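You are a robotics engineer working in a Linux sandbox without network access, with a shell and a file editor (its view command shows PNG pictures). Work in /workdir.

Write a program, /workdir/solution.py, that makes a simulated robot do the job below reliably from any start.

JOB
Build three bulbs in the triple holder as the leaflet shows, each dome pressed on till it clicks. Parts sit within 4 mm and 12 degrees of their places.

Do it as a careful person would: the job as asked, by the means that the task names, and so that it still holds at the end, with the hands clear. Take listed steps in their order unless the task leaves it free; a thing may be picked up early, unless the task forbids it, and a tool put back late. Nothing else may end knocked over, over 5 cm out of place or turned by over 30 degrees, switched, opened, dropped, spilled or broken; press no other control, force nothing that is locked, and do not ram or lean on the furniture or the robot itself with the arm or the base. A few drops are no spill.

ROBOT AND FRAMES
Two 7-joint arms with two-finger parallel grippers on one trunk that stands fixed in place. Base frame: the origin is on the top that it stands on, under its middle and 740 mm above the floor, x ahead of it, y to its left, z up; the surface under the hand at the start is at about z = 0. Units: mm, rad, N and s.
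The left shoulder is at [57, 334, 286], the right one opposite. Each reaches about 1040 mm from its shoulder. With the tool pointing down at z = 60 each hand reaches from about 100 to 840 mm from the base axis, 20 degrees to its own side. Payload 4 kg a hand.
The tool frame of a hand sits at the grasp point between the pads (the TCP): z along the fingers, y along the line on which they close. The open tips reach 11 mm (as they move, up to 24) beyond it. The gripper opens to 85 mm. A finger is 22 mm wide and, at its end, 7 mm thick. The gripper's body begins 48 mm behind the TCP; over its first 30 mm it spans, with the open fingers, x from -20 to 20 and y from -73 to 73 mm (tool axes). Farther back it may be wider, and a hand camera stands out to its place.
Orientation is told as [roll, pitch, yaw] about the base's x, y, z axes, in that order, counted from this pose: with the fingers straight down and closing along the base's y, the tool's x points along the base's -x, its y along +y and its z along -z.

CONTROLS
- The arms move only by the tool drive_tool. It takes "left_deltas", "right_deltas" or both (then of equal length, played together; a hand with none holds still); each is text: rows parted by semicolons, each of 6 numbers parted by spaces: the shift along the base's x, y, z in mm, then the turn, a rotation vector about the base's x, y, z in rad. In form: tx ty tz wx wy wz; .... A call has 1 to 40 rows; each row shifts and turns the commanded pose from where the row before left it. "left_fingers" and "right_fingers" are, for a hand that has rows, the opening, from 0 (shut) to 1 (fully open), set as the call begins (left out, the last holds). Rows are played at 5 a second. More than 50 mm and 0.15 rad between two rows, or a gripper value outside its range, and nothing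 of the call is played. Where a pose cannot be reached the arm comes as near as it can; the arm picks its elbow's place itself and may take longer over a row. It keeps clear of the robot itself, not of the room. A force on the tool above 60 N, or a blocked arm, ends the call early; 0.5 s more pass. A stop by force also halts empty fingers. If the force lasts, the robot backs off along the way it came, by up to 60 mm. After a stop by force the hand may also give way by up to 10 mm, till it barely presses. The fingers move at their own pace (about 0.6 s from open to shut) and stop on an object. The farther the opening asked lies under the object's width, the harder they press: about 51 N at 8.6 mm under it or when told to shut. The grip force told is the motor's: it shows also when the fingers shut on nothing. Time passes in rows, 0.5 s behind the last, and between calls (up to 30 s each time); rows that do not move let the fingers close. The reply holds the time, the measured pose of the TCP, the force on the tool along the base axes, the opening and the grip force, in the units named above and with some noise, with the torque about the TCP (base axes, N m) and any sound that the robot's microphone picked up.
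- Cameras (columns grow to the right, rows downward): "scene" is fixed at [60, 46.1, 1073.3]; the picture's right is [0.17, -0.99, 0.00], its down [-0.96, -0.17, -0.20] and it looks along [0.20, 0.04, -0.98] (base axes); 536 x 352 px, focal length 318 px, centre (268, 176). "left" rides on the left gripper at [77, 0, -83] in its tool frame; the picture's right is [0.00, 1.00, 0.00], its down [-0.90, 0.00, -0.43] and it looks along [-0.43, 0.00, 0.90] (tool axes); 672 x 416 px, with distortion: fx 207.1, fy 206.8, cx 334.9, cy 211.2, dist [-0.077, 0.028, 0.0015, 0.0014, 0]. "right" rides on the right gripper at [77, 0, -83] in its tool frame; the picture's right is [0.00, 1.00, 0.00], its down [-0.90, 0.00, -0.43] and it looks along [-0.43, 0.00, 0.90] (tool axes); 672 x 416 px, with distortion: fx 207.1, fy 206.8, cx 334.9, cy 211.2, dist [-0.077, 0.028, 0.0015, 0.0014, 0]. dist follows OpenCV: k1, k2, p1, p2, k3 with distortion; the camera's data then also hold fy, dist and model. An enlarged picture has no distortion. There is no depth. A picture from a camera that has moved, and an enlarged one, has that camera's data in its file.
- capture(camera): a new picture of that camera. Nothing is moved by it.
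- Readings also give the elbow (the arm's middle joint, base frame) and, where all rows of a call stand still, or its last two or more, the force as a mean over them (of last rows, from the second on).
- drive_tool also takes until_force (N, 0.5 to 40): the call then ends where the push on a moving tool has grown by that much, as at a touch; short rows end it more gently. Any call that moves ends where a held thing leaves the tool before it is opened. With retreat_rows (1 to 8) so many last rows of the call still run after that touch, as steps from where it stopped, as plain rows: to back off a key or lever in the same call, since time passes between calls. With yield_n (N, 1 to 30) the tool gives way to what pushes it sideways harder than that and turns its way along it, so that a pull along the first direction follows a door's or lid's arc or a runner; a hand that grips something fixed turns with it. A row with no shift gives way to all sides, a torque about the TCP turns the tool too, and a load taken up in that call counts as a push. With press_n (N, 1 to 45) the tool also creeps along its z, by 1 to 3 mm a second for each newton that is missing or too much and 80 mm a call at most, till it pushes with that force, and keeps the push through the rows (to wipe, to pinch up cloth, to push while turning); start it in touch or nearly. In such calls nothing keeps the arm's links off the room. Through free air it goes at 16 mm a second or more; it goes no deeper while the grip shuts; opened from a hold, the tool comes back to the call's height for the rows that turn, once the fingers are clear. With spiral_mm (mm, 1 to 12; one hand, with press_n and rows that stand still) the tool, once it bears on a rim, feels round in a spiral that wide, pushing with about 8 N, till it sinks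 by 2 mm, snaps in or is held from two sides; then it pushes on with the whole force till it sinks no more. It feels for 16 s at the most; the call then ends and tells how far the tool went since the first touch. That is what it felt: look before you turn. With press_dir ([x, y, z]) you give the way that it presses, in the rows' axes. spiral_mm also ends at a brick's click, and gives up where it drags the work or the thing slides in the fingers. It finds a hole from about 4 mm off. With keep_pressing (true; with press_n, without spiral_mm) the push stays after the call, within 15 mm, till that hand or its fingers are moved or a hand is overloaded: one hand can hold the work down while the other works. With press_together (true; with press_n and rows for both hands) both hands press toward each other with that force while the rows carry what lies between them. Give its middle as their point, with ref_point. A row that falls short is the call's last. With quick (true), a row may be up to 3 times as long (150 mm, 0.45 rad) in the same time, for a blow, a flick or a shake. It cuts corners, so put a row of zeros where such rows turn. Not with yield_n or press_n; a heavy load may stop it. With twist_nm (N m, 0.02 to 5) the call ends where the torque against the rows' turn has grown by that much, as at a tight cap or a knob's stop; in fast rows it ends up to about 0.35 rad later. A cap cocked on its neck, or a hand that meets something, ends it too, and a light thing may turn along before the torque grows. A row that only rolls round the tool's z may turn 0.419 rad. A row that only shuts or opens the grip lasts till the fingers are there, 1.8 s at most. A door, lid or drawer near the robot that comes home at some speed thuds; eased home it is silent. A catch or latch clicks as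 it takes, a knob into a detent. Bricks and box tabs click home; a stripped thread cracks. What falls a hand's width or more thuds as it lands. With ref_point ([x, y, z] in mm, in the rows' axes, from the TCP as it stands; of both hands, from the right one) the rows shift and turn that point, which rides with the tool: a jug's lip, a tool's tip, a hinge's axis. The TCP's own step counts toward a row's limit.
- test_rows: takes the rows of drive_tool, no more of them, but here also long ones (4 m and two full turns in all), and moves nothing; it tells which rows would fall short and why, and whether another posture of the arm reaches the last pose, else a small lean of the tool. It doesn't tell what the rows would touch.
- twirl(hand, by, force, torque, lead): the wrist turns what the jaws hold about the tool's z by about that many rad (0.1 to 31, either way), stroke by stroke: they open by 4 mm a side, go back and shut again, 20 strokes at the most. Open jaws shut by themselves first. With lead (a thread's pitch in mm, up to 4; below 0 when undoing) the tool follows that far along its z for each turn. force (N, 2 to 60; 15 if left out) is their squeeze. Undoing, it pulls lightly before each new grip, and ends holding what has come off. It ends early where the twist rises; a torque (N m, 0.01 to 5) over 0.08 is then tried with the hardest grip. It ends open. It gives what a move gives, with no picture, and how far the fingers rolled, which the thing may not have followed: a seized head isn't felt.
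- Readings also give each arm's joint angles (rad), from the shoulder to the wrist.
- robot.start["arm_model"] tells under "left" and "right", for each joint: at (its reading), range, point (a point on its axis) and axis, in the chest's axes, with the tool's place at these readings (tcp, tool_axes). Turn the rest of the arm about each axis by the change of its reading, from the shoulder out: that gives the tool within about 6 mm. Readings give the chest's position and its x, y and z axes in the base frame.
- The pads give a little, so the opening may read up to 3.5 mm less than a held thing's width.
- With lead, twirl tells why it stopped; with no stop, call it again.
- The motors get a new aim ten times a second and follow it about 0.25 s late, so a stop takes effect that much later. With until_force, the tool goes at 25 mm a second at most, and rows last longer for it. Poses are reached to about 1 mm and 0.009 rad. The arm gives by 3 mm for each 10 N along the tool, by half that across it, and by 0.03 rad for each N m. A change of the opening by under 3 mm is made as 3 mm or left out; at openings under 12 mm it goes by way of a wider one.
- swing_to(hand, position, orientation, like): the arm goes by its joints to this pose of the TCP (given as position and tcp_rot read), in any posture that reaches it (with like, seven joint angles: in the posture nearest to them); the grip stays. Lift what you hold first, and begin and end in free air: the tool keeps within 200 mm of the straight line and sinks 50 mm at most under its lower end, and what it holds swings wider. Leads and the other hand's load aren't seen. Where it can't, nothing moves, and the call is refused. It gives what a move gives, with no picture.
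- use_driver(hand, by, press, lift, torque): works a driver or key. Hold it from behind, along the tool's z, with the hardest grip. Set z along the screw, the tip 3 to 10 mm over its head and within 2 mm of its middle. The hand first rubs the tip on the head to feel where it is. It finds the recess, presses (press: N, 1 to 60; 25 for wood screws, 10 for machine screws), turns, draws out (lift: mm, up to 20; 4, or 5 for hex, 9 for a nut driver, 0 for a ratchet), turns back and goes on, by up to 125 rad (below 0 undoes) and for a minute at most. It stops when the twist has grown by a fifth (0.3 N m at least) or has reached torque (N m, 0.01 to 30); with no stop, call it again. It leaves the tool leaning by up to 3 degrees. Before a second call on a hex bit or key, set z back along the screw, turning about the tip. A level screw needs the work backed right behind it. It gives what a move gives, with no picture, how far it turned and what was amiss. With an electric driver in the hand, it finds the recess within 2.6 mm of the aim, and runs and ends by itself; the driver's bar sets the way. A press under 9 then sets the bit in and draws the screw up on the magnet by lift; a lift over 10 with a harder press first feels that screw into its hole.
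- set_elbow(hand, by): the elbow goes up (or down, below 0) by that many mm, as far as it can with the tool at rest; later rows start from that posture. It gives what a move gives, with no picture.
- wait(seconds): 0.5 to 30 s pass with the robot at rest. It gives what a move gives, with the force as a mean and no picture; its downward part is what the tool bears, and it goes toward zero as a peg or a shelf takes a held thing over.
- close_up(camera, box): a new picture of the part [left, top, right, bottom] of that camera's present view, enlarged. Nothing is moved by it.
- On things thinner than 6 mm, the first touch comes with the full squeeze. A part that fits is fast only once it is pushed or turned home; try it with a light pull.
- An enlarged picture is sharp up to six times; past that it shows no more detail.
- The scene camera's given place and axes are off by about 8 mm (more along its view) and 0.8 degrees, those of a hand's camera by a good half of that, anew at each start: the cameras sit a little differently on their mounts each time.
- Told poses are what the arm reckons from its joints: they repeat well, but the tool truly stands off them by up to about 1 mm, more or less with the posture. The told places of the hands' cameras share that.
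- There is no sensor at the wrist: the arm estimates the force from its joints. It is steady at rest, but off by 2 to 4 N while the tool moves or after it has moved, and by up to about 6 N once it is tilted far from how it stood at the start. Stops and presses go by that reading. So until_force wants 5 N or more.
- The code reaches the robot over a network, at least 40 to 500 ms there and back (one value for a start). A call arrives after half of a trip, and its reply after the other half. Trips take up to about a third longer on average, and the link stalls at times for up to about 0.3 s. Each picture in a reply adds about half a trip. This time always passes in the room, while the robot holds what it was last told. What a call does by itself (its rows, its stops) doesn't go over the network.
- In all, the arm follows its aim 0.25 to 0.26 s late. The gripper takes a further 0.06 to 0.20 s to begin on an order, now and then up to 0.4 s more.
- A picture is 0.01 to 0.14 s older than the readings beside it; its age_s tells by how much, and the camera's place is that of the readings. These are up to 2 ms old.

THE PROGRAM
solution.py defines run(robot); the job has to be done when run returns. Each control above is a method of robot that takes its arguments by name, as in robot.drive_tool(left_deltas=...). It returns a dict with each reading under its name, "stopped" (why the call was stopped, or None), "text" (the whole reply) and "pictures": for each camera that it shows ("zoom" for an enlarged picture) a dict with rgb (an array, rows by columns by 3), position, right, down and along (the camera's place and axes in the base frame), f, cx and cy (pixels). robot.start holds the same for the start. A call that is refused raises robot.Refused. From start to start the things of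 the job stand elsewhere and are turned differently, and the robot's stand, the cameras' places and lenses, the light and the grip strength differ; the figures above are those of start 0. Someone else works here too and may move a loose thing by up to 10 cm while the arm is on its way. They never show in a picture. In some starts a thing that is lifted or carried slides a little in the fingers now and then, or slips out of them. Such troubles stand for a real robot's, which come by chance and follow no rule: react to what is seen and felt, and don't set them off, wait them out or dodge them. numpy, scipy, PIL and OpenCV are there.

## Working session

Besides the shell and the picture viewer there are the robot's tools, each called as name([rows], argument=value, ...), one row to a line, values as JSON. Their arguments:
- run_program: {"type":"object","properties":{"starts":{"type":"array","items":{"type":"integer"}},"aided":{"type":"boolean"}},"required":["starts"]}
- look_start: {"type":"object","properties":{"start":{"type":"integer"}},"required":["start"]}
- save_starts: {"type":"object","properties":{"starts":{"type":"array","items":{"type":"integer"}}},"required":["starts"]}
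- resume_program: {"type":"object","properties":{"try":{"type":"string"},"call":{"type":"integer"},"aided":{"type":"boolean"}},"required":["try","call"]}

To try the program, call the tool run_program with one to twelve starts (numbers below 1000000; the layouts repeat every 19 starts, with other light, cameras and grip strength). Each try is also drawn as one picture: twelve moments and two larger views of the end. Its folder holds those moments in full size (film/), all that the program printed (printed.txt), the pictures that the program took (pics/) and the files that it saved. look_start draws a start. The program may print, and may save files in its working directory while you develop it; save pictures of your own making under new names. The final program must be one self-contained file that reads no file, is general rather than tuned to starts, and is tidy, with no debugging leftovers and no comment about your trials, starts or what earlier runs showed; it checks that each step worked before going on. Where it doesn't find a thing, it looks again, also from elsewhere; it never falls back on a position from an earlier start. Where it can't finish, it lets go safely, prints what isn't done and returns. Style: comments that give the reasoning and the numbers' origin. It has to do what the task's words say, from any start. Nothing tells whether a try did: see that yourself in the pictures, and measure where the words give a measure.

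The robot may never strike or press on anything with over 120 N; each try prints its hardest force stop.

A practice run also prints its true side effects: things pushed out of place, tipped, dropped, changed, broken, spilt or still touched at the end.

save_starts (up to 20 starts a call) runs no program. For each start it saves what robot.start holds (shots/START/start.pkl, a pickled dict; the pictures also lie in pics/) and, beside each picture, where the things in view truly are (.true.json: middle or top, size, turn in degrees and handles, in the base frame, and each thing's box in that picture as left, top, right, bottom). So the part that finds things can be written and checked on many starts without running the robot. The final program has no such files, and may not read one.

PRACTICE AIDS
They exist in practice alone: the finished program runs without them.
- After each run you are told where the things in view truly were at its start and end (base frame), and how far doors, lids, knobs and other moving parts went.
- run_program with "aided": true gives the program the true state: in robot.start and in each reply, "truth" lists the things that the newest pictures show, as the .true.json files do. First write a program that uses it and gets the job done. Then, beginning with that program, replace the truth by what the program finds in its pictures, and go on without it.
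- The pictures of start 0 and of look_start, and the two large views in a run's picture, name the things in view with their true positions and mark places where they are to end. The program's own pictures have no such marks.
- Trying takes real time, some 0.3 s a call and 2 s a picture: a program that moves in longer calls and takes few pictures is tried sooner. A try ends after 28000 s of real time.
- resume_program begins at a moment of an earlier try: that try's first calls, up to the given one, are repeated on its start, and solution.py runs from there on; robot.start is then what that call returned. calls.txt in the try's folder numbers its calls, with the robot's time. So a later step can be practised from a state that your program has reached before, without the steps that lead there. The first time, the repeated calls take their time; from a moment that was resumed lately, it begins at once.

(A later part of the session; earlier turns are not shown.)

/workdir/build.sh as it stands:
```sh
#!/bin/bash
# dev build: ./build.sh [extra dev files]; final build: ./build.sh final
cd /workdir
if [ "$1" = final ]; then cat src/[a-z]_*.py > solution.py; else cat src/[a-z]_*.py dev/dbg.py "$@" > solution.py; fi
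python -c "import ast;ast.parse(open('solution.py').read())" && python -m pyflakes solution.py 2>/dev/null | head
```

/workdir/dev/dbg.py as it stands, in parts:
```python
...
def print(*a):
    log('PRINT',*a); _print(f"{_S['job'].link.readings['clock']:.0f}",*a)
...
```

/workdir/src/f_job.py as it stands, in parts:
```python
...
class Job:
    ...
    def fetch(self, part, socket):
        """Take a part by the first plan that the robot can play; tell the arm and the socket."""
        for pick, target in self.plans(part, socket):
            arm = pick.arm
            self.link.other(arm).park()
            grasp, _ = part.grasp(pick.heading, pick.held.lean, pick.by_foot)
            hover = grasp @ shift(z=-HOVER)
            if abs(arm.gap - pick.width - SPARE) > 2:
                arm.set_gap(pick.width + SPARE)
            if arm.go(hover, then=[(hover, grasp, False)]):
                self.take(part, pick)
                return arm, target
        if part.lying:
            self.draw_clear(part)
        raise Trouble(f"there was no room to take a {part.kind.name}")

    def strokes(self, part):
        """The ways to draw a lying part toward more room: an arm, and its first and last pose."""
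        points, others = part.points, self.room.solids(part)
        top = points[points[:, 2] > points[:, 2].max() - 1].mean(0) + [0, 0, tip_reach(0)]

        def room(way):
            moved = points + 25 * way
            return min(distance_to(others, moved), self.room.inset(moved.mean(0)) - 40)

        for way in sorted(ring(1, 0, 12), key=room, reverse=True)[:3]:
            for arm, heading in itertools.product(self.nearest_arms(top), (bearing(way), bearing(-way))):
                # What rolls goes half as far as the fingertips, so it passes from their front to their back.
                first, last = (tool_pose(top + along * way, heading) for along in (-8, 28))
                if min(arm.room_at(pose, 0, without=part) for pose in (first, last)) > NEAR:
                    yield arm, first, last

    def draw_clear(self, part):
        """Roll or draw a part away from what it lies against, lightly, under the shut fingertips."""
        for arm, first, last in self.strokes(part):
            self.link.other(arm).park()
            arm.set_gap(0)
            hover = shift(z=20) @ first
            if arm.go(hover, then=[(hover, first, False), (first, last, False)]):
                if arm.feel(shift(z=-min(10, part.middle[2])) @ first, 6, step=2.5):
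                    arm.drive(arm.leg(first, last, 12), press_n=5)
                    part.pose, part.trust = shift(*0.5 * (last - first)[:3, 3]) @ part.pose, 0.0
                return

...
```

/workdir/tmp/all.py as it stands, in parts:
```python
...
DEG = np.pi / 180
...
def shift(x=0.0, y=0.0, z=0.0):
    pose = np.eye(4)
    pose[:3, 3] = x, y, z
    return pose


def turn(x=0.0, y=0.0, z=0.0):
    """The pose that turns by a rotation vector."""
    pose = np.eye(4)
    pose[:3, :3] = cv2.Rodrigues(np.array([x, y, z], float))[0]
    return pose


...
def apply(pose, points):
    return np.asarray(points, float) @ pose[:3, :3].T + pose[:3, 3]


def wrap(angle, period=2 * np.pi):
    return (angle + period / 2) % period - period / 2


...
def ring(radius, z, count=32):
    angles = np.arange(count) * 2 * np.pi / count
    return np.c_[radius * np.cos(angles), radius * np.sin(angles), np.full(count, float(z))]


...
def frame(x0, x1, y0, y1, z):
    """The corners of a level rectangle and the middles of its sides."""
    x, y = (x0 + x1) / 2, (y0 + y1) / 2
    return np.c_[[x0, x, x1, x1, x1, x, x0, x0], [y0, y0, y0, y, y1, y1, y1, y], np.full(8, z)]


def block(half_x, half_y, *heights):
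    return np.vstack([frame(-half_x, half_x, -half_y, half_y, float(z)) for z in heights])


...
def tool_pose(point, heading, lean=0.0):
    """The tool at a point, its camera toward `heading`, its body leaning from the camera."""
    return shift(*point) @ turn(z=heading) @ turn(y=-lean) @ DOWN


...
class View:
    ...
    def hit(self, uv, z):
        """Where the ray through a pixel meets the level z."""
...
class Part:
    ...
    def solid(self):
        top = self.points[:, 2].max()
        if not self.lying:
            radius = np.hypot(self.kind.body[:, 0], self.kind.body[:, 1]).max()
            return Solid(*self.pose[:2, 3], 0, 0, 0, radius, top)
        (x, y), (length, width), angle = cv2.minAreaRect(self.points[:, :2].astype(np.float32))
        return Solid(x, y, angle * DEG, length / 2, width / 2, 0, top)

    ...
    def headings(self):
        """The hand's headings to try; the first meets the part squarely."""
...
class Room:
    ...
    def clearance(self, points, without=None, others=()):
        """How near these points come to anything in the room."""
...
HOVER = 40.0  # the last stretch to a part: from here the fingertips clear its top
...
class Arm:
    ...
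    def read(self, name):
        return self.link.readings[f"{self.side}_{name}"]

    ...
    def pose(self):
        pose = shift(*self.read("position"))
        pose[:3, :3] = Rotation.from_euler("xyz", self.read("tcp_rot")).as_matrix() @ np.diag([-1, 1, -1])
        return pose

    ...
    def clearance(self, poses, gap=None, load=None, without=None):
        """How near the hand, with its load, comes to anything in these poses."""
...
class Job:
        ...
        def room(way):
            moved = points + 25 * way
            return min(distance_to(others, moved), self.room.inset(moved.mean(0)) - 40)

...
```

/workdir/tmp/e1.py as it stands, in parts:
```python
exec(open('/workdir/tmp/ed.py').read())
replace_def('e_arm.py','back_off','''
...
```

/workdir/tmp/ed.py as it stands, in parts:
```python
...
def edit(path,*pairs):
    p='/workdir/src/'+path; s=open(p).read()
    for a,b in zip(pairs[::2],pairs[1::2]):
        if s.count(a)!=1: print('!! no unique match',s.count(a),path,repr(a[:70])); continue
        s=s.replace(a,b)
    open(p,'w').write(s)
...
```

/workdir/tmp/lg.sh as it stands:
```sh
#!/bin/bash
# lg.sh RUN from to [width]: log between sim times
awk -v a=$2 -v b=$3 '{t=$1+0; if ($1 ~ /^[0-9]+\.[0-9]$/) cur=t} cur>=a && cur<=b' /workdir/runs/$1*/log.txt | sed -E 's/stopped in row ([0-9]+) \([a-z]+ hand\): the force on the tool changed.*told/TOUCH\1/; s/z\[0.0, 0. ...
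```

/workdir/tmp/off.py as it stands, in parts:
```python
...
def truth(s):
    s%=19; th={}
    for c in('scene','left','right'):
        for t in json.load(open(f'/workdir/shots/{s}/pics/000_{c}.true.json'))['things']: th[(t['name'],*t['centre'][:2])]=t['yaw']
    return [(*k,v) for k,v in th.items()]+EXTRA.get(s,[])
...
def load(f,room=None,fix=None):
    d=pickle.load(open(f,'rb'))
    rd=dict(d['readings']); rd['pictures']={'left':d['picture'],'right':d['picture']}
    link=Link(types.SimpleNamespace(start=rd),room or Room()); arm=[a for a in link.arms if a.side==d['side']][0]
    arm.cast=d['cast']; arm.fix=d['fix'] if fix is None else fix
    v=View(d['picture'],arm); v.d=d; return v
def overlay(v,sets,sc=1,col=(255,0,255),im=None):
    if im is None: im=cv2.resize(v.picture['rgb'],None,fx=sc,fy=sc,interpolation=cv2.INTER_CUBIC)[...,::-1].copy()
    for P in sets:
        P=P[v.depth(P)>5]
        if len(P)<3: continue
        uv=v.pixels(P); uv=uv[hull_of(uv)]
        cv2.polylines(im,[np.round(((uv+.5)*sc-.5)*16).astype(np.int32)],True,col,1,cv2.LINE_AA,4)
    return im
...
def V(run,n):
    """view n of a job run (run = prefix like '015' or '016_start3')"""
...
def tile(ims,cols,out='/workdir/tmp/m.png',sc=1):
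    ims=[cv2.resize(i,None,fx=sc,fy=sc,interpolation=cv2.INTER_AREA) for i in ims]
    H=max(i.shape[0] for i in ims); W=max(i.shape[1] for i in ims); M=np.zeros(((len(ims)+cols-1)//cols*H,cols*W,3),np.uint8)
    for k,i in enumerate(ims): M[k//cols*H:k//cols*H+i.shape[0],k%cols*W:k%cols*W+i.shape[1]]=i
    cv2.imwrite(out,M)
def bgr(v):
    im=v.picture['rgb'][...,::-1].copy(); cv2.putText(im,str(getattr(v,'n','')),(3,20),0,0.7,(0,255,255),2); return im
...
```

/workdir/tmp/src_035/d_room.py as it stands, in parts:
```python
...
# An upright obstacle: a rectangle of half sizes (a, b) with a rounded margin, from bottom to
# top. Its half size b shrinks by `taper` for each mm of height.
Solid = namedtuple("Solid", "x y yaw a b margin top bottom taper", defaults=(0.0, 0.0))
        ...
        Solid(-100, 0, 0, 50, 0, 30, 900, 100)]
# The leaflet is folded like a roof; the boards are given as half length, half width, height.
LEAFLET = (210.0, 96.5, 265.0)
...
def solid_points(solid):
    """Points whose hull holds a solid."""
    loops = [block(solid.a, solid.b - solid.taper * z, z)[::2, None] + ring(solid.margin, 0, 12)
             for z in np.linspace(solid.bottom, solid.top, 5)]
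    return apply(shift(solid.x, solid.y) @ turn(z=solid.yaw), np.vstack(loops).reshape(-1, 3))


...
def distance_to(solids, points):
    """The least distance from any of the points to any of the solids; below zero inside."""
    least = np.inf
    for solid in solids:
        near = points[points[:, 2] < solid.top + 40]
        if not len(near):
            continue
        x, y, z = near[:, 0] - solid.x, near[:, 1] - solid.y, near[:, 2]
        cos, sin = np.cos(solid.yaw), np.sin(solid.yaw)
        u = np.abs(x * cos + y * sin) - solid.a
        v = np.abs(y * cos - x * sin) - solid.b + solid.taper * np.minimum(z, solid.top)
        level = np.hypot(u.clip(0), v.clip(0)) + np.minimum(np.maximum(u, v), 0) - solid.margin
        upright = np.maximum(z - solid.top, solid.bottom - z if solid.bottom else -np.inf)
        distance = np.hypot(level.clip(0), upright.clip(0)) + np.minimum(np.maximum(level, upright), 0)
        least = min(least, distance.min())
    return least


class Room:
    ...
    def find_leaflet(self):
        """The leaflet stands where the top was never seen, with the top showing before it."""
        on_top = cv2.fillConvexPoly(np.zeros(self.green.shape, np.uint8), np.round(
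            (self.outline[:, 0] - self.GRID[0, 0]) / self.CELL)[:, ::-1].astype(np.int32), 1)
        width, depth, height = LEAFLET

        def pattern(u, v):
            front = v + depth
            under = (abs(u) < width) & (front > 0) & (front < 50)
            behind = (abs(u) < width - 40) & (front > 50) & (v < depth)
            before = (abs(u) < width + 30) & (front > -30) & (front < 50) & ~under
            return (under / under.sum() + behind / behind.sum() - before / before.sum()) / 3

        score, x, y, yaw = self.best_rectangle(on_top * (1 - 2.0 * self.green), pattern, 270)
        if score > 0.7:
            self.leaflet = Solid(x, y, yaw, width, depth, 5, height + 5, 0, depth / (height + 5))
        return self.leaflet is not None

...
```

```bash
cd /workdir && cat > tmp/e3.py <<'EOF'
exec(open('/workdir/tmp/ed.py').read())
edit('f_job.py','"""The ways to draw a lying part toward more room: an arm, and its first and last pose."""','"""The ways to roll a lying part toward more room: an arm, and its first and last pose."""',
'''        for way in sorted(ring(1, 0, 12), key=room, reverse=True)[:3]:
''','''        across = apply(turn(z=part.headings()[0]), [0, 1, 0])
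        for way in sorted((across, -across), key=room, reverse=True):
''',
'''    def draw_clear(self, part):
        """Roll or draw a part away''','''    def roll_clear(self, part):
        """Roll a part away''','self.draw_clear(part)','self.roll_clear(part)')
EOF
python tmp/e3.py; sed -i 's/draw_clear/roll_clear/' dev/dbg.py; cat dev/sc_h.py; tmp/lg.sh 035_start104 200 300 170 | grep -v "^ *[0-9.]* *\. " | grep -v "^     *<" | head -50
```

```text
def _scenario(job):
    global KINDS
    job.remainder=lambda:''
    d=job.deliver
    def deliver(kind):
        if kind is not HOUSING: raise SystemError
        d(kind)
    job.deliver=deliver
    try: job.build()
    except SystemError: pass
  201.0     -> True
  205.3 finish 0
  205.3   face [399.894, -187.705, 94.5] 255 (right, left) 0
  207.0     -> right
  207.0   V32 right f 607
  207.0   is_home V32 housing P[ 399.05 -187.24    0.  ]h135.1
  207.0     -> True
  207.0 next_pair housing
  207.0   -> (<housing [212.6  62.4  26.6] yaw 135 zz 0.28 s0.57 t0.43 o0>, 2)
  207.0 inspect <housing [212.6  62.4  26.6] yaw 135 zz 0.28 s0.57 t0.43 o0>
  207.0   face [212.605, 62.411, 26.561] 215.00
  213.2     -> left
  213.2   V33 left f 504
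  213.2   V34 left f 207
  213.2   TRUTH [('hous', 228, 46, 20)]
  213.2   note_parts (V33, V34)
  213.2     -> None 
  213.2   -> <housing [213.1  61.8  26.6] yaw 136 zz 0.28 s0.49 t0.84 o0>  cpu1.3
  213.2 fetch <housing [213.1  61.8  26.6] yaw 136 zz 0.28 s0.49 t0.84 o0> 2
  213.2   draw_clear <housing [213.1  61.8  26.6] yaw 136 zz 0.28 s0.49 t0.84 o0>
  229.9   !! there was no room to take a housing
  229.9 PRINT Trying again: there was no room to take a housing.
  229.9 recover
  233.0   face [190.6, 75.4, 0.0] 300 (left, right)
  237.9     -> left
  237.9   V35 left f 207
  237.9   TRUTH [('hous', 225, 49, 20)]
  237.9   note_parts (V35)
  237.9     -> None 
  237.9 next_pair housing
  237.9   -> (<housing [208.7  64.1  26.6] yaw 136 zz 0.28 s0.46 t0.34 o0>, 2)
  237.9 inspect <housing [208.7  64.1  26.6] yaw 136 zz 0.28 s0.46 t0.34 o0>
  237.9   face [208.667, 64.089, 26.561] 215.00
  240.6     -> left
  240.6   V36 left f 504
  240.6   V37 left f 207
  240.6   TRUTH [('hous', 225, 49, 20)]
  240.6   note_parts (V36, V37)
  240.6     -> None 
  240.6   -> <housing [209.4  64.2  26.6] yaw 136 zz 0.28 s0.50 t0.85 o0>  cpu1.0
  240.6 fetch <housing [209.4  64.2  26.6] yaw 136 zz 0.28 s0.50 t0.85 o0> 2
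  240.6   draw_clear <housing [209.4  64.2  26.6] yaw 136 zz 0.28 s0.50 t0.85 o0>
  255.9   !! there was no room to take a housing
  255.9 PRINT Trying again: there was no room to take a housing.
  255.9 recover
  259.1   face [186.6, 77.6, 0.0] 300 (left, right)
  264.0     -> left
  264.0   V38 left f 207
  264.0   TRUTH [('hous', 225, 53, 20)]
  264.0   note_parts (V38)
```

```bash
cd /workdir && grep -n "is_home\|-> True" runs/035_start104/log.txt | head; python tmp/mkres.py 035_start104 34 1 1 0 dev/sc_h.py
```

```text
67:   69.2   -> True [-0.03  7.09 -5.07] [ 0.45  0.21 -0.36] P[ 336.32 -124.      0.  ]h134.9z[0.0, 0.0, 1.0] cpu0.9
93:   99.7   -> True [-0.3  -0.03  0.45] [-0.17 -0.59 -0.29] P[ 335.26 -123.76    0.  ]h135.1z[0.0, 0.0, 1.0] cpu1.1
160:  135.5     -> True  cpu0.0
168:  140.5   is_home V21 housing P[ 335.26 -123.76    0.  ]h135.1z[0.0, 0.0, 1.0]
169:  140.5     -> True  cpu0.0
242:  169.8   is_home V26 housing P[272.74 -60.3    0.  ]h134.9z[0.0, 0.0, 1.0]
309:  201.0     -> True  cpu0.0
318:  207.0   is_home V32 housing P[ 399.05 -187.24    0.  ]h135.1z[0.0, 0.0, 1.0]
319:  207.0     -> True  cpu0.0
clock 213.2 ['157 213.2 s drive_tool', '158 213.3 s close_up', '159 213.4 s capture']
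```

resume_program(try="035_start104", call=159, aided=true)

```text
start 104: the program ran to its end; ended at 1271 s after 578 calls; force stops 1, the hardest at 72 N; side effects: none; picture: runs/036_start104/film.png
truly, at the start (base frame, mm): bulb housing middle [237.0, -101.0, 35.0], turned 102.0 degrees; lamp driver middle [320.0, -354.0, 19.0], turned 143.0 degrees; diode plate middle [408.0, -460.0, 8.0], turned -122.0 degrees; bulb housing middle [378.0, -57.0, 35.0], turned 127.0 degrees; lamp driver middle [670.0, -245.0, 19.0], turned -144.0 degrees; diode plate middle [662.0, -100.0, 8.0], turned 66.0 degrees; bulb housing middle [333.0, 57.0, 35.0], turned -73.0 degrees; lamp driver middle [572.0, -134.0, 19.0], turned -77.0 degrees; diode plate middle [533.0, -522.0, 8.0], turned 105.0 degrees; bulb dome middle [310.0, -268.0, 16.0], turned 175.0 degrees; bulb dome middle [236.0, 94.0, 16.0], turned -118.0 degrees; bulb dome middle [119.0, 163.0, 16.0], turned -28.0 degrees; leaflet middle [492.0, 154.0, 133.0], turned -39.0 degrees; driver board block middle [495.0, -354.0, 9.0], turned -45.0 degrees
truly, at the end (base frame, mm): bulb housing middle [336.0, -123.0, 59.0], turned 135.0 degrees; lamp driver middle [320.0, -354.0, 19.0], turned 143.0 degrees; diode plate middle [408.0, -460.0, 8.0], turned -122.0 degrees; bulb housing middle [400.0, -187.0, 59.0], turned 135.0 degrees; lamp driver middle [670.0, -245.0, 19.0], turned -144.0 degrees; diode plate middle [662.0, -100.0, 8.0], turned 66.0 degrees; bulb housing middle [221.0, 56.0, 20.0], turned 37.0 degrees; lamp driver middle [572.0, -134.0, 19.0], turned -77.0 degrees; diode plate middle [533.0, -522.0, 8.0], turned 105.0 degrees; bulb dome middle [310.0, -268.0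, 16.0], turned 175.0 degrees; bulb dome middle [245.0, 106.0, 16.0], turned -116.0 degrees; bulb dome middle [119.0, 163.0, 16.0], turned -28.0 degrees; leaflet middle [459.0, 151.0, 133.0], turned -45.0 degrees
296 Trying again: there was no room to take a housing.
352 Trying again: there was no room to take a housing.
412 Trying again: there was no room to take a housing.
470 Trying again: there was no room to take a housing.
533 Trying again: there was no room to take a housing.
684 Trying again: there was no room to take a housing.
743 Trying again: there was no room to take a housing.
806 Trying again: there was no room to take a housing.
913 Trying again: there was no room to take a housing.
981 Trying again: there was no room to take a housing.
1044 Trying again: there was no room to take a housing.
1119 Trying again: there was no room to take a housing.
1196 Trying again: there was no room to take a housing.
1261 Trying again: there was no room to take a housing.
1266 Stopped a housing can't be brought to its socket
1271 filled [1, 1, 0]
```

```bash
cd /workdir && tmp/lg.sh 036_start104 0 420 170 | grep -v "^     *<" | head -90; grep -n "force on the tool\|blocked" runs/036_start104/log.txt | grep -v until_force | cut -c1-260
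```

```text
    0.0 V0 left f 207
    0.0 V1 right f 207
  213.4 next_pair housing
  213.4   search housing
  213.4     face [560.0, -350.0, 0.0] 360.00 (right)
  216.5       . drive l 11  [358.9, 249.6, 409.8] F [-0.4, 0.3, 0.8] g 0.0 q3 0.035 ez 707   
  219.7       . drive r 9  [481.7, -351.1, 277.5] F [1.9, 2.2, 0.3] g 66.8 q3 0.162 ez 688   
  219.7       -> right
  219.7     V2 right f 207
  219.7     note_parts (V2)
  219.7       -> None 
  219.7     face [320.0, -600.0, 0.0] 360.00 (right)
  222.8       . drive r 9  [253.7, -561.7, 275.9] F [1.8, 0.8, 1.5] g 66.8 q3 0.518 ez 706   
  222.8       -> right
  222.8     V3 right f 207
  222.8     note_parts (V3)
  222.8       -> None 
  222.8     face [320.0, -330.0, 0.0] 360.00 (right)
  226.1       . drive r 7  [244.8, -329.2, 277.2] F [1.5, -1.2, -0.1] g 66.8 q3 -0.002 ez 691   
  226.1       -> right
  226.1     V4 right f 207
  226.1     note_parts (V4)
  226.1       -> None 
  226.1     face [100.0, -200.0, 0.0] 360.00 (right)
  229.5       . drive r 10  [32.7, -161.2, 276.6] F [1.7, 1.4, 2.0] g 66.8 q3 -0.745 ez 611   
  232.3       . set_e r 1 {'by': 76.48} [33.0, -162.0, 277.3] F [0.7, 1.6, 0.2] g 66.8 q3 -0.347 ez 684   
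  232.3       -> right
  232.3     V5 right f 207
  232.3     note_parts (V5)
  232.3       -> None 
  232.3   -> (<housing [211.2  63.4  26.6] yaw 136 zz 0.28 s0.41 t0.19 o0>, 2)  cpu2.2
  232.3 inspect <housing [211.2  63.4  26.6] yaw 136 zz 0.28 s0.41 t0.19 o0>
  232.3   face [211.205, 63.432, 26.561] 215.00
  236.1     . drive r 9  [272.9, -219.4, 343.9] F [1.1, 0.9, 2.0] g 66.8 q3 0.328 ez 700   
  239.2     . drive r 12  [278.6, -549.7, 409.9] F [2.3, 1.5, 0.9] g 66.8 q3 1.246 ez 704   
  243.5     . swing r 1  [278.1, -549.0, 409.9] F [1.8, 1.0, 1.4] g 66.8 q3 0.412 ez 707   
  246.5     . drive l 11  [172.0, 130.7, 132.0] F [0.0, -0.6, 0.7] g 0.0 q3 -0.387 ez 702   
  246.5     -> left
  246.5   V6 left f 501
  246.5   V7 left f 207
  246.5   note_parts (V6, V7)
  246.5     -> None 
  246.5   -> <housing [213.1  61.9  26.6] yaw 136 zz 0.28 s0.51 t0.87 o0>  cpu1.4
  246.5 fetch <housing [213.1  61.9  26.6] yaw 136 zz 0.28 s0.51 t0.87 o0> 2
  252.8   . drive l 3 {'fingers': 0.41} [172.5, 130.8, 132.2] F [-0.1, -0.7, 0.6] g 34.8 q3 -0.387 ez 702   
  256.6   . drive l 11  [359.4, 249.9, 411.5] F [0.4, -0.3, -0.8] g 34.8 q3 0.0 ez 707   
  258.2   . drive r 3 {'fingers': 0.41} [278.1, -549.0, 410.0] F [1.7, 1.0, 1.4] g 34.8 q3 0.412 ez 707   
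  261.0   . drive r 1  [279.3, -549.0, 409.8] F [1.9, 1.2, 1.7] g 34.8 q3 0.412 ez 707   
  264.9   . drive l 3 {'fingers': 0.46} [359.7, 249.4, 410.6] F [0.5, -0.3, -1.0] g 38.7 q3 -0.002 ez 707   
  267.9   . drive l 1  [359.6, 249.2, 409.7] F [0.5, 0.0, -0.5] g 38.7 q3 -0.002 ez 707   
  269.2   . drive r 3 {'fingers': 0.46} [279.3, -549.0, 409.8] F [2.1, 0.4, 2.2] g 38.7 q3 0.407 ez 707   
  272.2   . drive r 3 {'fingers': 0.41} [279.3, -548.9, 409.7] F [2.1, 0.4, 2.2] g 34.8 q3 0.407 ez 707   
  276.9   . drive r 3 {'fingers': 0.46} [279.2, -549.0, 409.7] F [2.1, 0.4, 2.1] g 38.7 q3 0.407 ez 707   
  281.3   . drive r 1  [279.4, -549.7, 410.1] F [1.7, 1.4, 1.2] g 38.7 q3 0.412 ez 707   
  282.5   . drive l 3 {'fingers': 0.41} [359.5, 249.3, 409.7] F [0.6, -0.6, -0.2] g 34.8 q3 -0.002 ez 707   
  282.5   roll_clear <housing [213.1  61.9  26.6] yaw 136 zz 0.28 s0.51 t0.87 o0>
  285.1     . drive l 3 {'fingers': 0.0} [359.5, 249.2, 409.7] F [0.5, -0.5, -0.2] g 0.0 q3 -0.002 ez 707   
  287.7     . drive l 9  [289.9, 158.5, 254.1] F [1.0, 0.1, 0.3] g 0.0 q3 -0.197 ez 707   
  290.2     . drive l 9  [218.8, 66.5, 98.7] F [0.8, -0.4, -0.6] g 0.0 q3 -0.358 ez 676   
  293.3     . drive l 13 {'until_force': 6} [220.1, 66.4, 75.6] F [1.0, -0.3, 1.0] g 0.0 q3 -0.325 ez 665 stopped in row 12 (left hand): the force on the tool changed by 
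  296.2     . drive l 12 {'press_n': 5} [196.5, 40.1, 76.3] F [0.9, -0.3, 7.3] g 0.0 q3 -0.316 ez 663   
  296.2   !! there was no room to take a housing
  296.2 PRINT Trying again: there was no room to take a housing.
  296.2 recover
  297.8   . drive l 5  [195.1, 41.1, 114.3] F [-1.2, -0.5, -0.1] g 0.0 q3 -0.384 ez 679   
  297.8   face [196.5, 40.1, 0.0] 300 (left, right)
  300.2     . drive l 8  [196.8, 116.6, 366.3] F [-0.4, -1.2, 0.6] g 0.0 q3 -0.312 ez 702   
  300.2     -> left
  300.2   V8 left f 207
  300.2   note_parts (V8)
  300.2     -> None 
  300.2 next_pair housing
  300.2   -> (<housing [213.5  62.   26.6] yaw 134 zz 0.28 s0.49 t0.35 o0>, 2)
  300.2 inspect <housing [213.5  62.   26.6] yaw 134 zz 0.28 s0.49 t0.35 o0>
  300.2   face [213.537, 61.993, 26.561] 215.00
  303.2     . drive l 7  [213.0, 138.7, 132.0] F [-1.1, -0.4, 0.8] g 0.0 q3 -0.316 ez 700   
  303.2     -> left
  303.2   V9 left f 504
  303.2   V10 left f 207
  303.2   note_parts (V9, V10)
  303.2     -> None 
  303.2   -> <housing [214.   62.2  26.6] yaw 135 zz 0.28 s0.40 t0.69 o0>  cpu1.0
  303.2 fetch <housing [214.   62.2  26.6] yaw 135 zz 0.28 s0.40 t0.69 o0> 2
  309.2   . drive l 3 {'fingers': 0.41} [213.0, 138.6, 132.4] F [-1.3, -0.4, 0.5] g 34.8 q3 -0.316 ez 700   
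  313.0   . drive l 11  [360.0, 250.8, 409.5] F [0.1, -0.3, 0.0] g 34.8 q3 -0.009 ez 707   
  314.1   . drive r 3 {'fingers': 0.41} [279.3, -549.7, 410.0] F [1.8, 1.5, 1.4] g 34.8 q3 0.412 ez 707   
  316.8   . drive r 1  [279.3, -549.7, 410.0] F [1.8, 1.4, 1.3] g 34.8 q3 0.412 ez 707   
  320.6   . drive l 3 {'fingers': 0.46} [359.5, 249.6, 409.1] F [0.5, -0.6, 0.1] g 38.7 q3 -0.014 ez 707   
  323.5   . drive l 1  [359.5, 250.0, 410.3] F [0.7, -0.7, 0.0] g 38.7 q3 -0.014 ez 707   
  326.8   . drive r 3 {'fingers': 0.46} [279.3, -549.7, 410.0] F [1.8, 1.5, 1.3] g 38.7 q3 0.412 ez 707   
370:  577.4       . drive l 1  [301.7, 384.2, 279.1] F [-1.9, -1.7, 6.7] g 0.0 q3 0.03 ez 703 stopped in row 1 (left hand): the force on the tool passed its limit at 72 N (the readings are from after the stop); the commanded pose is now the measured one  
371:  577.4       !! the left arm was stopped: stopped in row 1 (left hand): the force on the tool passed its limit at 72 N (the readings are from after the stop); the commanded pose is now the measured one
```

View /workdir/runs/036_start104/film.png

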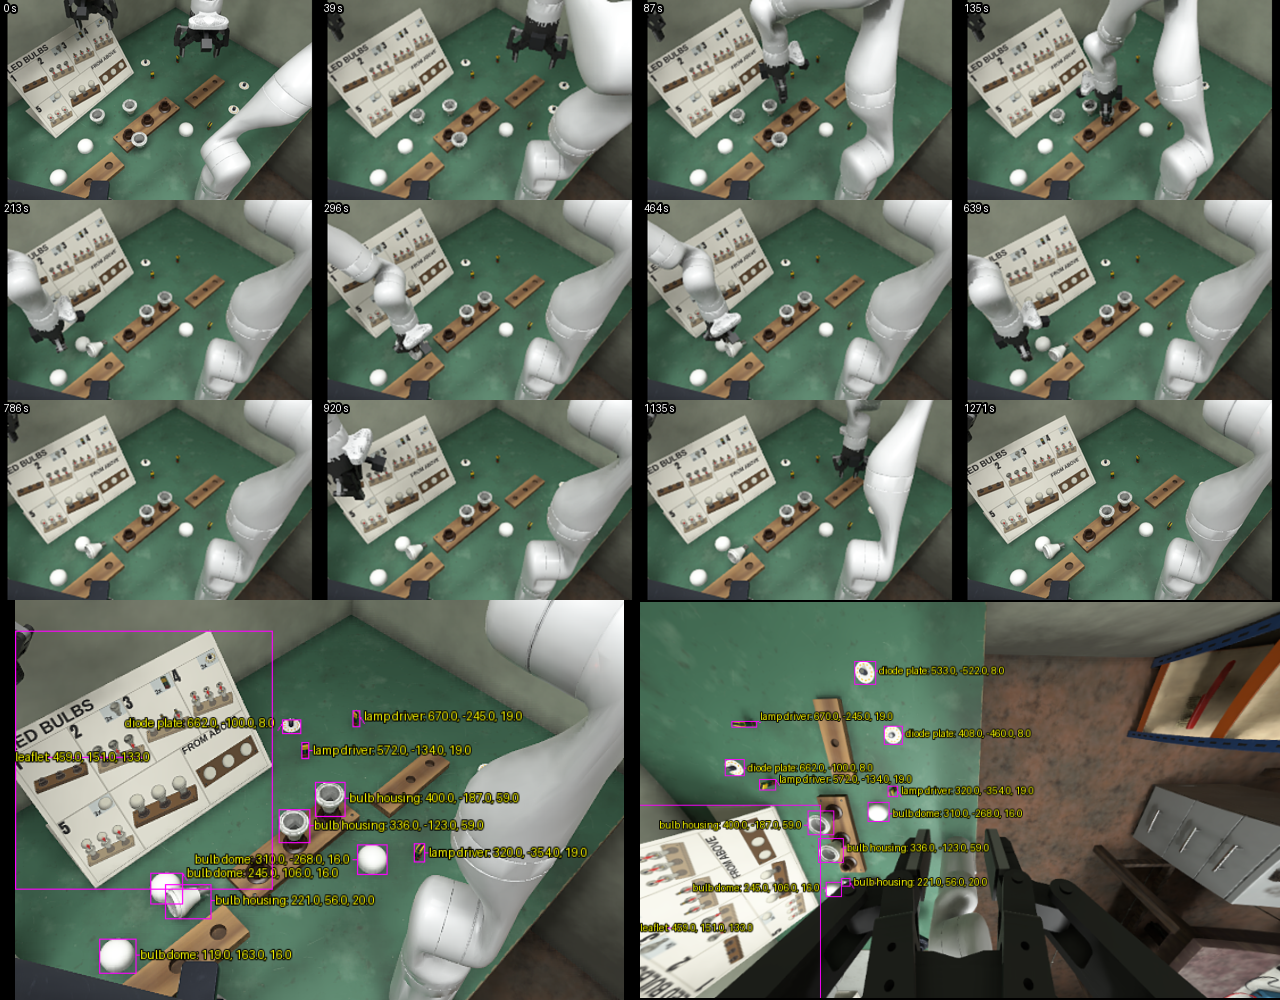

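```bash
cd /workdir && tmp/lg.sh 036_start104 545 600 200 | grep -v "^     *<" | head -40; grep -n " 57[0-9]\.[0-9] s" runs/036_start104/calls.txt
```

```text
  547.5       . drive r 6  [162.1, -493.1, 216.5] F [3.4, -0.3, 1.2] g 38.7 q3 0.469 ez 699   
  547.5       -> right
  547.5     V22 right f 207
  547.5     note_parts (V22)
  547.5       -> None 
  547.5     face [430.0, -180.0, 0.0] 300.00 (right)
  550.2       . drive r 7  [289.3, -340.0, 216.1] F [1.9, 0.0, 2.2] g 38.7 q3 0.0 ez 706   
  552.9       . drive r 7  [415.1, -189.2, 217.2] F [1.7, -0.4, 1.4] g 38.7 q3 -0.232 ez 690   
  552.9       -> right
  552.9     V23 right f 207
  552.9     note_parts (V23)
  552.9       -> None 
  552.9     face [190.0, -130.0, 0.0] 300.00 (right)
  557.0       . drive r 9  [123.4, -167.4, 217.0] F [1.6, 0.7, 1.5] g 38.7 q3 -0.564 ez 692   
  557.0       -> right
  557.0     V24 right f 207
  557.0     note_parts (V24)
  557.0       -> None 
  557.0     face [190.0, 130.0, 0.0] 300.00 (left)
  561.2       . drive r 8  [296.0, -280.7, 314.2] F [-0.1, 0.7, 1.7] g 38.7 q3 -0.101 ez 702   
  563.9       . drive r 10  [279.6, -548.9, 410.0] F [2.0, 0.1, 1.6] g 38.7 q3 0.438 ez 707   
  566.3       . drive l 9  [122.1, 168.6, 216.9] F [-0.6, -1.0, 0.4] g 0.0 q3 -0.353 ez 695   
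  566.3       -> left
  566.3     V25 left f 207
  566.3     note_parts (V25)
  566.3       -> None 
  566.3     face [430.0, 130.0, 0.0] 300.00 (left)
  571.0       . drive l 11  [431.3, 5.0, 366.4] F [0.6, -0.4, -0.3] g 0.0 q3 -0.206 ez 664   
  571.0       -> left
  571.0     V26 left f 207
  571.0     note_parts (V26)
  571.0       -> None 
  571.0     face [330.0, 430.0, 0.0] 300.00 (left)
  574.5       . drive l 8  [416.7, 236.5, 313.2] F [-0.5, -1.1, -0.2] g 0.0 q3 -0.169 ez 701   
  576.5       . drive l 7  [302.0, 383.5, 277.9] F [-9.0, 5.6, 43.0] g 0.0 q3 0.031 ez 704   
  577.4       . drive l 1  [301.7, 384.2, 279.1] F [-1.9, -1.7, 6.7] g 0.0 q3 0.03 ez 703 stopped in row 1 (left hand): the force on the tool passed its limit at 72 N (the readings are from after the 
  577.4       !! the left arm was stopped: stopped in row 1 (left hand): the force on the tool passed its limit at 72 N (the readings are from after the stop); the commanded pose is now the measured o
  577.4     note_parts ()
  577.4       -> None 
 cpu0.0
359:359 571.0 s drive_tool
360:360 571.1 s capture
361:361 572.4 s test_rows
362:362 574.5 s drive_tool
363:363 576.5 s drive_tool
364:364 577.4 s drive_tool
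365:365 577.7 s test_rows
366:366 579.9 s drive_tool
```

```bash
cd /workdir && cat > tmp/t42.py <<'EOF'
exec(open('/workdir/tmp/off.py').read())
ims=[]
for run,n in (('036_start104',8),('036_start104',25),('036_start104',26),('036_start104',28)):
    v=V(run,n); print(v.room.leaflet, np.degrees(v.room.leaflet.yaw))
    im=bgr(v); L=v.room.leaflet
    P=apply(shift(L.x,L.y)@turn(z=L.yaw),[[-210,0,265],[210,0,265],[210,-96,0],[-210,-96,0]])
    overlay(v,[P],im=im); ims.append(im)
tile(ims,2)
a=v.arm
for h in range(0,360,30):
    print(h,round(a.clearance([tool_pose([302,384,278],h*DEG)],0)),end='; ')
EOF
python tmp/t42.py
```

```text
Solid(x=np.float64(492.0), y=np.float64(156.0), yaw=np.float64(-0.6806784082777885), a=210.0, b=96.5, margin=5, top=270.0, bottom=0, taper=0.3574074074074074) -39.0
Solid(x=np.float64(492.0), y=np.float64(156.0), yaw=np.float64(-0.6806784082777885), a=210.0, b=96.5, margin=5, top=270.0, bottom=0, taper=0.3574074074074074) -39.0
Solid(x=np.float64(492.0), y=np.float64(156.0), yaw=np.float64(-0.6806784082777885), a=210.0, b=96.5, margin=5, top=270.0, bottom=0, taper=0.3574074074074074) -39.0
Solid(x=np.float64(492.0), y=np.float64(156.0), yaw=np.float64(-0.6806784082777885), a=210.0, b=96.5, margin=5, top=270.0, bottom=0, taper=0.3574074074074074) -39.0
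0 4; 30 -12; 60 -12; 90 4; 120 16; 150 16; 180 27; 210 48; 240 48; 270 27; 300 16; 330 16; 
```

View /workdir/tmp/m.png

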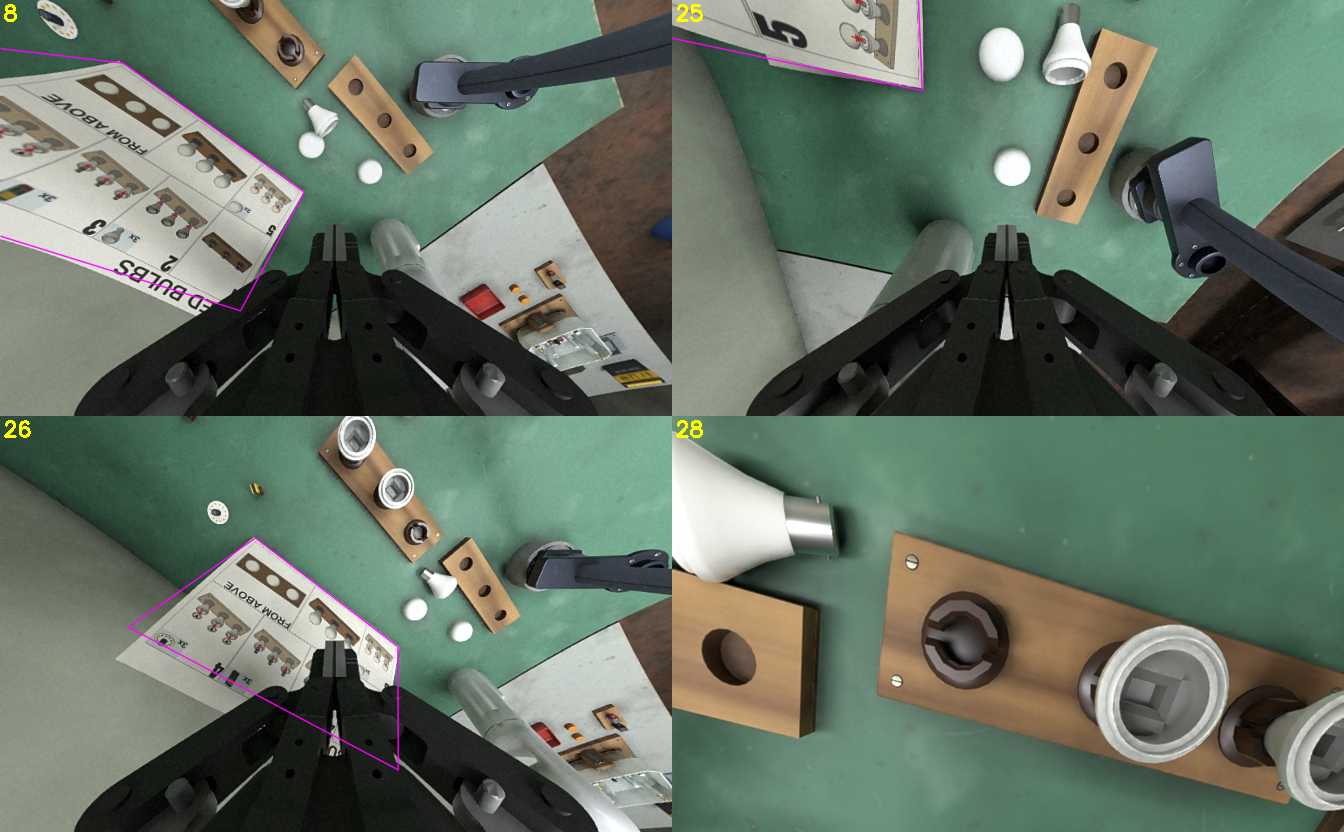

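```bash
cd /workdir && cat > tmp/t43.py <<'EOF'
exec(open('/workdir/tmp/off.py').read())
T=np.linalg.inv(shift(492,154)@turn(z=-39*DEG))
v=V('036_start104',26)
for z in (240,250,265): print('top corner',z,apply(T,v.hit((116,243),z)), 'edge',apply(T,v.hit((232,303),z)))
print('bottom',apply(T,v.hit((254,121),0)),apply(T,v.hit((398,230),0)))
v=V('036_start104',8)
for z in (240,250,265): print('edge',z,apply(T,v.hit((0,234),z)),apply(T,v.hit((195,315),z)))
ims=[]
for run,n in (('036_start104',27),('035_start104',8),('035_start104',7),('034_start51',8),('034_start52',8),('034_start54',8)):
    ims.append(bgr(V(run,n)))
tile(ims,2)
import json
for s in (0,9,4): print([t for t in json.load(open(f'/workdir/shots/{s}/pics/000_scene.true.json'))['things'] if 'leaf' in t['name']])
EOF
python tmp/t43.py
```

```text
top corner 240 [224.26  91.03 240.  ] edge [ 50.49  95.1  240.  ]
top corner 250 [218.22  77.05 250.  ] edge [ 52.49  80.93 250.  ]
top corner 265 [209.16  56.08 265.  ] edge [ 55.5   59.67 265.  ]
bottom [210.89 -93.89   0.  ] [-212.31  -95.87    0.  ]
edge 240 [ 77.01  90.53 240.  ] [-166.     96.78  240.  ]
edge 250 [ 66.1   73.83 250.  ] [-165.69   79.79  250.  ]
edge 265 [ 49.73  48.78 265.  ] [-165.23   54.3   265.  ]
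[{'name': 'leaflet', 'centre': [601.0, -101.0, 133.0], 'size': [420.0, 193.0, 265.0], 'yaw': -91.0, 'tilt': 0, 'foot_top_z': [0.0, 265.0], 'box': [270, 28, 407, 134]}]
[{'name': 'leaflet', 'centre': [492.0, 154.0, 133.0], 'size': [420.0, 193.0, 265.0], 'yaw': -39.0, 'tilt': 0, 'foot_top_z': [0.0, 265.0], 'box': [17, 0, 258, 193]}]
[{'name': 'leaflet', 'centre': [606.0, -87.0, 133.0], 'size': [420.0, 193.0, 265.0], 'yaw': -89.0, 'tilt': 0, 'foot_top_z': [0.0, 265.0], 'box': [264, 0, 428, 97]}]
```

View /workdir/tmp/m.png

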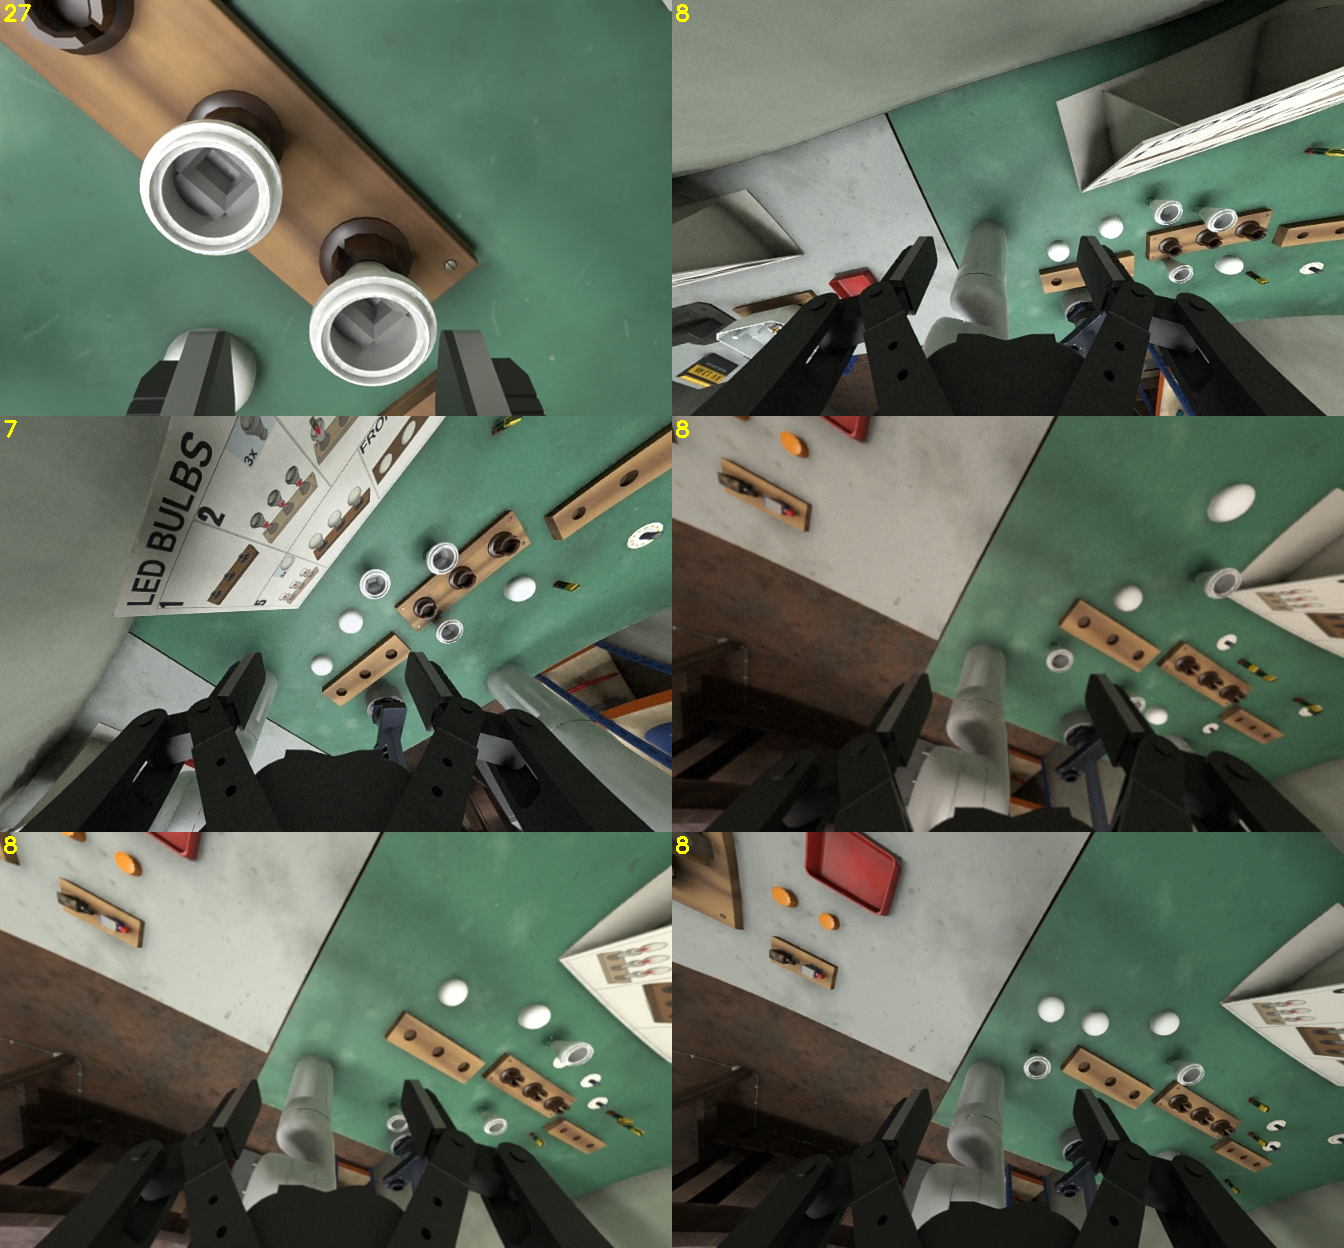

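```bash
cd /workdir && cat > tmp/e4.py <<'EOF'
exec(open('/workdir/tmp/ed.py').read())
edit('d_room.py','''# top. Its half size b shrinks by `taper` for each mm of height.''','''# top. Its front, at -b, leans back by `taper` for each mm of height.''',
'''# The leaflet is folded like a roof; the boards are given as half length, half width, height.''','''# Sizes are given as half length, half width, height. The leaflet leans back on a stand.''',
'''    loops = [block(solid.a, solid.b - solid.taper * z, z)[::2, None] + ring(solid.margin, 0, 12)''',
'''    loops = [frame(-solid.a, solid.a, solid.taper * z - solid.b, solid.b, z)[::2, None] + ring(solid.margin, 0, 12)''',
'''        v = np.abs(y * cos - x * sin) - solid.b + solid.taper * np.minimum(z, solid.top)
''','''        across = y * cos - x * sin
        v = np.maximum(across, solid.taper * np.minimum(z, solid.top) - across) - solid.b
''',
'''            self.leaflet = Solid(x, y, yaw, width, depth, 5, height + 5, 0, depth / (height + 5))''',
'''            # It leans by 30 degrees; taking it for steeper leaves more room higher up.
            self.leaflet = Solid(x, y, yaw, width, depth, 5, height + 5, taper=np.tan(24 * DEG))''')
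EOF
python tmp/e4.py
cat > tmp/t44.py <<'EOF'
exec(open('/workdir/tmp/off.py').read())
import re
out=[]
for R in sorted(glob.glob('/workdir/runs/0[23]*_start*')):
    s=int(R.split('start')[1]); fs=sorted(glob.glob(R+'/v0[12]*.pkl'))
    if len(fs)<12: continue
    L=pickle.load(open(fs[11],'rb'))['room']['leaflet']
    t=[x for x in truth(s) if x[0]=='leaflet']
    if L and t: out.append((s,round(L[0]-t[0][1]),round(L[1]-t[0][2]),round(np.degrees(wrap(L[2]-t[0][3]*DEG)))))
a=np.array(out); print(len(a),'max abs',abs(a[:,1:]).max(0)); print(a[abs(a[:,1:]).max(1)>5].tolist())
EOF
python tmp/t44.py; cat tmp/t37.py | head -40
```

```text
53 max abs [7 5 2]
[[59, 7, -4, 0]]
# survey detection vs truth: t37.py srcdir out.pkl  (threshold lowered so that it can be swept)
import sys
S=sys.argv[1]
exec(open('/workdir/tmp/off.py').read().replace('/workdir/src/',f'/workdir/{S}/').replace("exec(compile(src,","src=src.replace('part.score <= 0.3','part.score <= 0.2')\nexec(compile(src,").replace("open('/workdir/tmp/all.py','w').write(src)",""))
import re
out=[]; t=time.process_time()
for R in sorted(glob.glob('/workdir/runs/03[34]_start*')+glob.glob('/workdir/runs/026_start[34]*')):
    run=os.path.basename(R); L=open(R+'/log.txt').read(); s=int(run[9:])
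    m=re.search(r'note_parts \(([^)]*)\)',L)
    if not m: continue
    T=[x for x in truth(s) if x[0] in NAME.values()]
    room=V(run,20).room; room.built=[0,0,0]; fix={}
    for k in range(17,9,-1):
        d=pickle.load(open(f'{R}/v{k+3:03d}.pkl','rb')); fix.setdefault(d['side'],d['fix'])
    for k in range(17,70):
        d=pickle.load(open(f'{R}/v{k:03d}.pkl','rb')); fix[d['side']]=d['fix']
    for n in range(9):
        v=V(run,n); v.arm.fix=fix[v.arm.side]
        for p in scan(v,room):
            near=min(T,key=lambda x:apart(x[1:3],p.middle)); d=apart(near[1:3],p.middle)
            st='ok' if d<12 and near[0]==NAME[p.kind.name] and p.upright else 'wrong' if d<36 else 'ghost'
            out.append((run,n,p.kind.name,st,near[:3],p.score,p.trust,p.middle,p.pose[2,2]))
pickle.dump(out,open(sys.argv[2],'wb')); print(len(out),time.process_time()-t)
```

```bash
cd /workdir && cat > tmp/e5.py <<'EOF'
exec(open('/workdir/tmp/ed.py').read())
edit('f_job.py','''            hover = grasp @ shift(z=-HOVER)
''','''            # A lying housing's cup stands higher than its foot.
            hover = grasp @ shift(z=-HOVER - 25 * pick.by_foot)
''')
EOF
python tmp/e5.py; python tmp/mkres.py 035_start104 34 1 1 0 dev/sc_h.py; (OMP_NUM_THREADS=1 nohup python tmp/t37.py src tmp/t37_b.pkl > tmp/t37.log 2>&1 &)
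```

```text
clock 213.2 ['157 213.2 s drive_tool', '158 213.3 s close_up', '159 213.4 s capture']
```

resume_program(try="035_start104", call=159, aided=true)

```text
start 104: the program ran to its end; ended at 327 s after 86 calls; force stops 0; side effects: none; picture: runs/037_start104/film.png
truly, at the start (base frame, mm): bulb housing middle [237.0, -101.0, 35.0], turned 102.0 degrees; lamp driver middle [320.0, -354.0, 19.0], turned 143.0 degrees; diode plate middle [408.0, -460.0, 8.0], turned -122.0 degrees; bulb housing middle [378.0, -57.0, 35.0], turned 127.0 degrees; lamp driver middle [670.0, -245.0, 19.0], turned -144.0 degrees; diode plate middle [662.0, -100.0, 8.0], turned 66.0 degrees; bulb housing middle [333.0, 57.0, 35.0], turned -73.0 degrees; lamp driver middle [572.0, -134.0, 19.0], turned -77.0 degrees; diode plate middle [533.0, -522.0, 8.0], turned 105.0 degrees; bulb dome middle [310.0, -268.0, 16.0], turned 175.0 degrees; bulb dome middle [236.0, 94.0, 16.0], turned -118.0 degrees; bulb dome middle [119.0, 163.0, 16.0], turned -28.0 degrees; leaflet middle [492.0, 154.0, 133.0], turned -39.0 degrees; driver board block middle [495.0, -354.0, 9.0], turned -45.0 degrees
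truly, at the end (base frame, mm): bulb housing middle [336.0, -123.0, 59.0], turned 135.0 degrees; lamp driver middle [320.0, -354.0, 19.0], turned 143.0 degrees; diode plate middle [408.0, -460.0, 8.0], turned -122.0 degrees; bulb housing middle [400.0, -187.0, 59.0], turned 135.0 degrees; lamp driver middle [670.0, -245.0, 19.0], turned -144.0 degrees; diode plate middle [662.0, -100.0, 8.0], turned 66.0 degrees; bulb housing middle [272.0, -60.0, 59.0], turned -45.0 degrees; lamp driver middle [572.0, -134.0, 19.0], turned -77.0 degrees; diode plate middle [533.0, -522.0, 8.0], turned 105.0 degrees; bulb dome middle [310.0, -268.0, 16.0], turned 175.0 degrees; bulb dome middle [245.0, 105.0, 16.0], turned -115.0 degrees; bulb dome middle [119.0, 163.0, 16.0], turned -28.0 degrees; leaflet middle [492.0, 154.0, 133.0], turned -39.0 degrees
327 filled [1, 1, 1]
```

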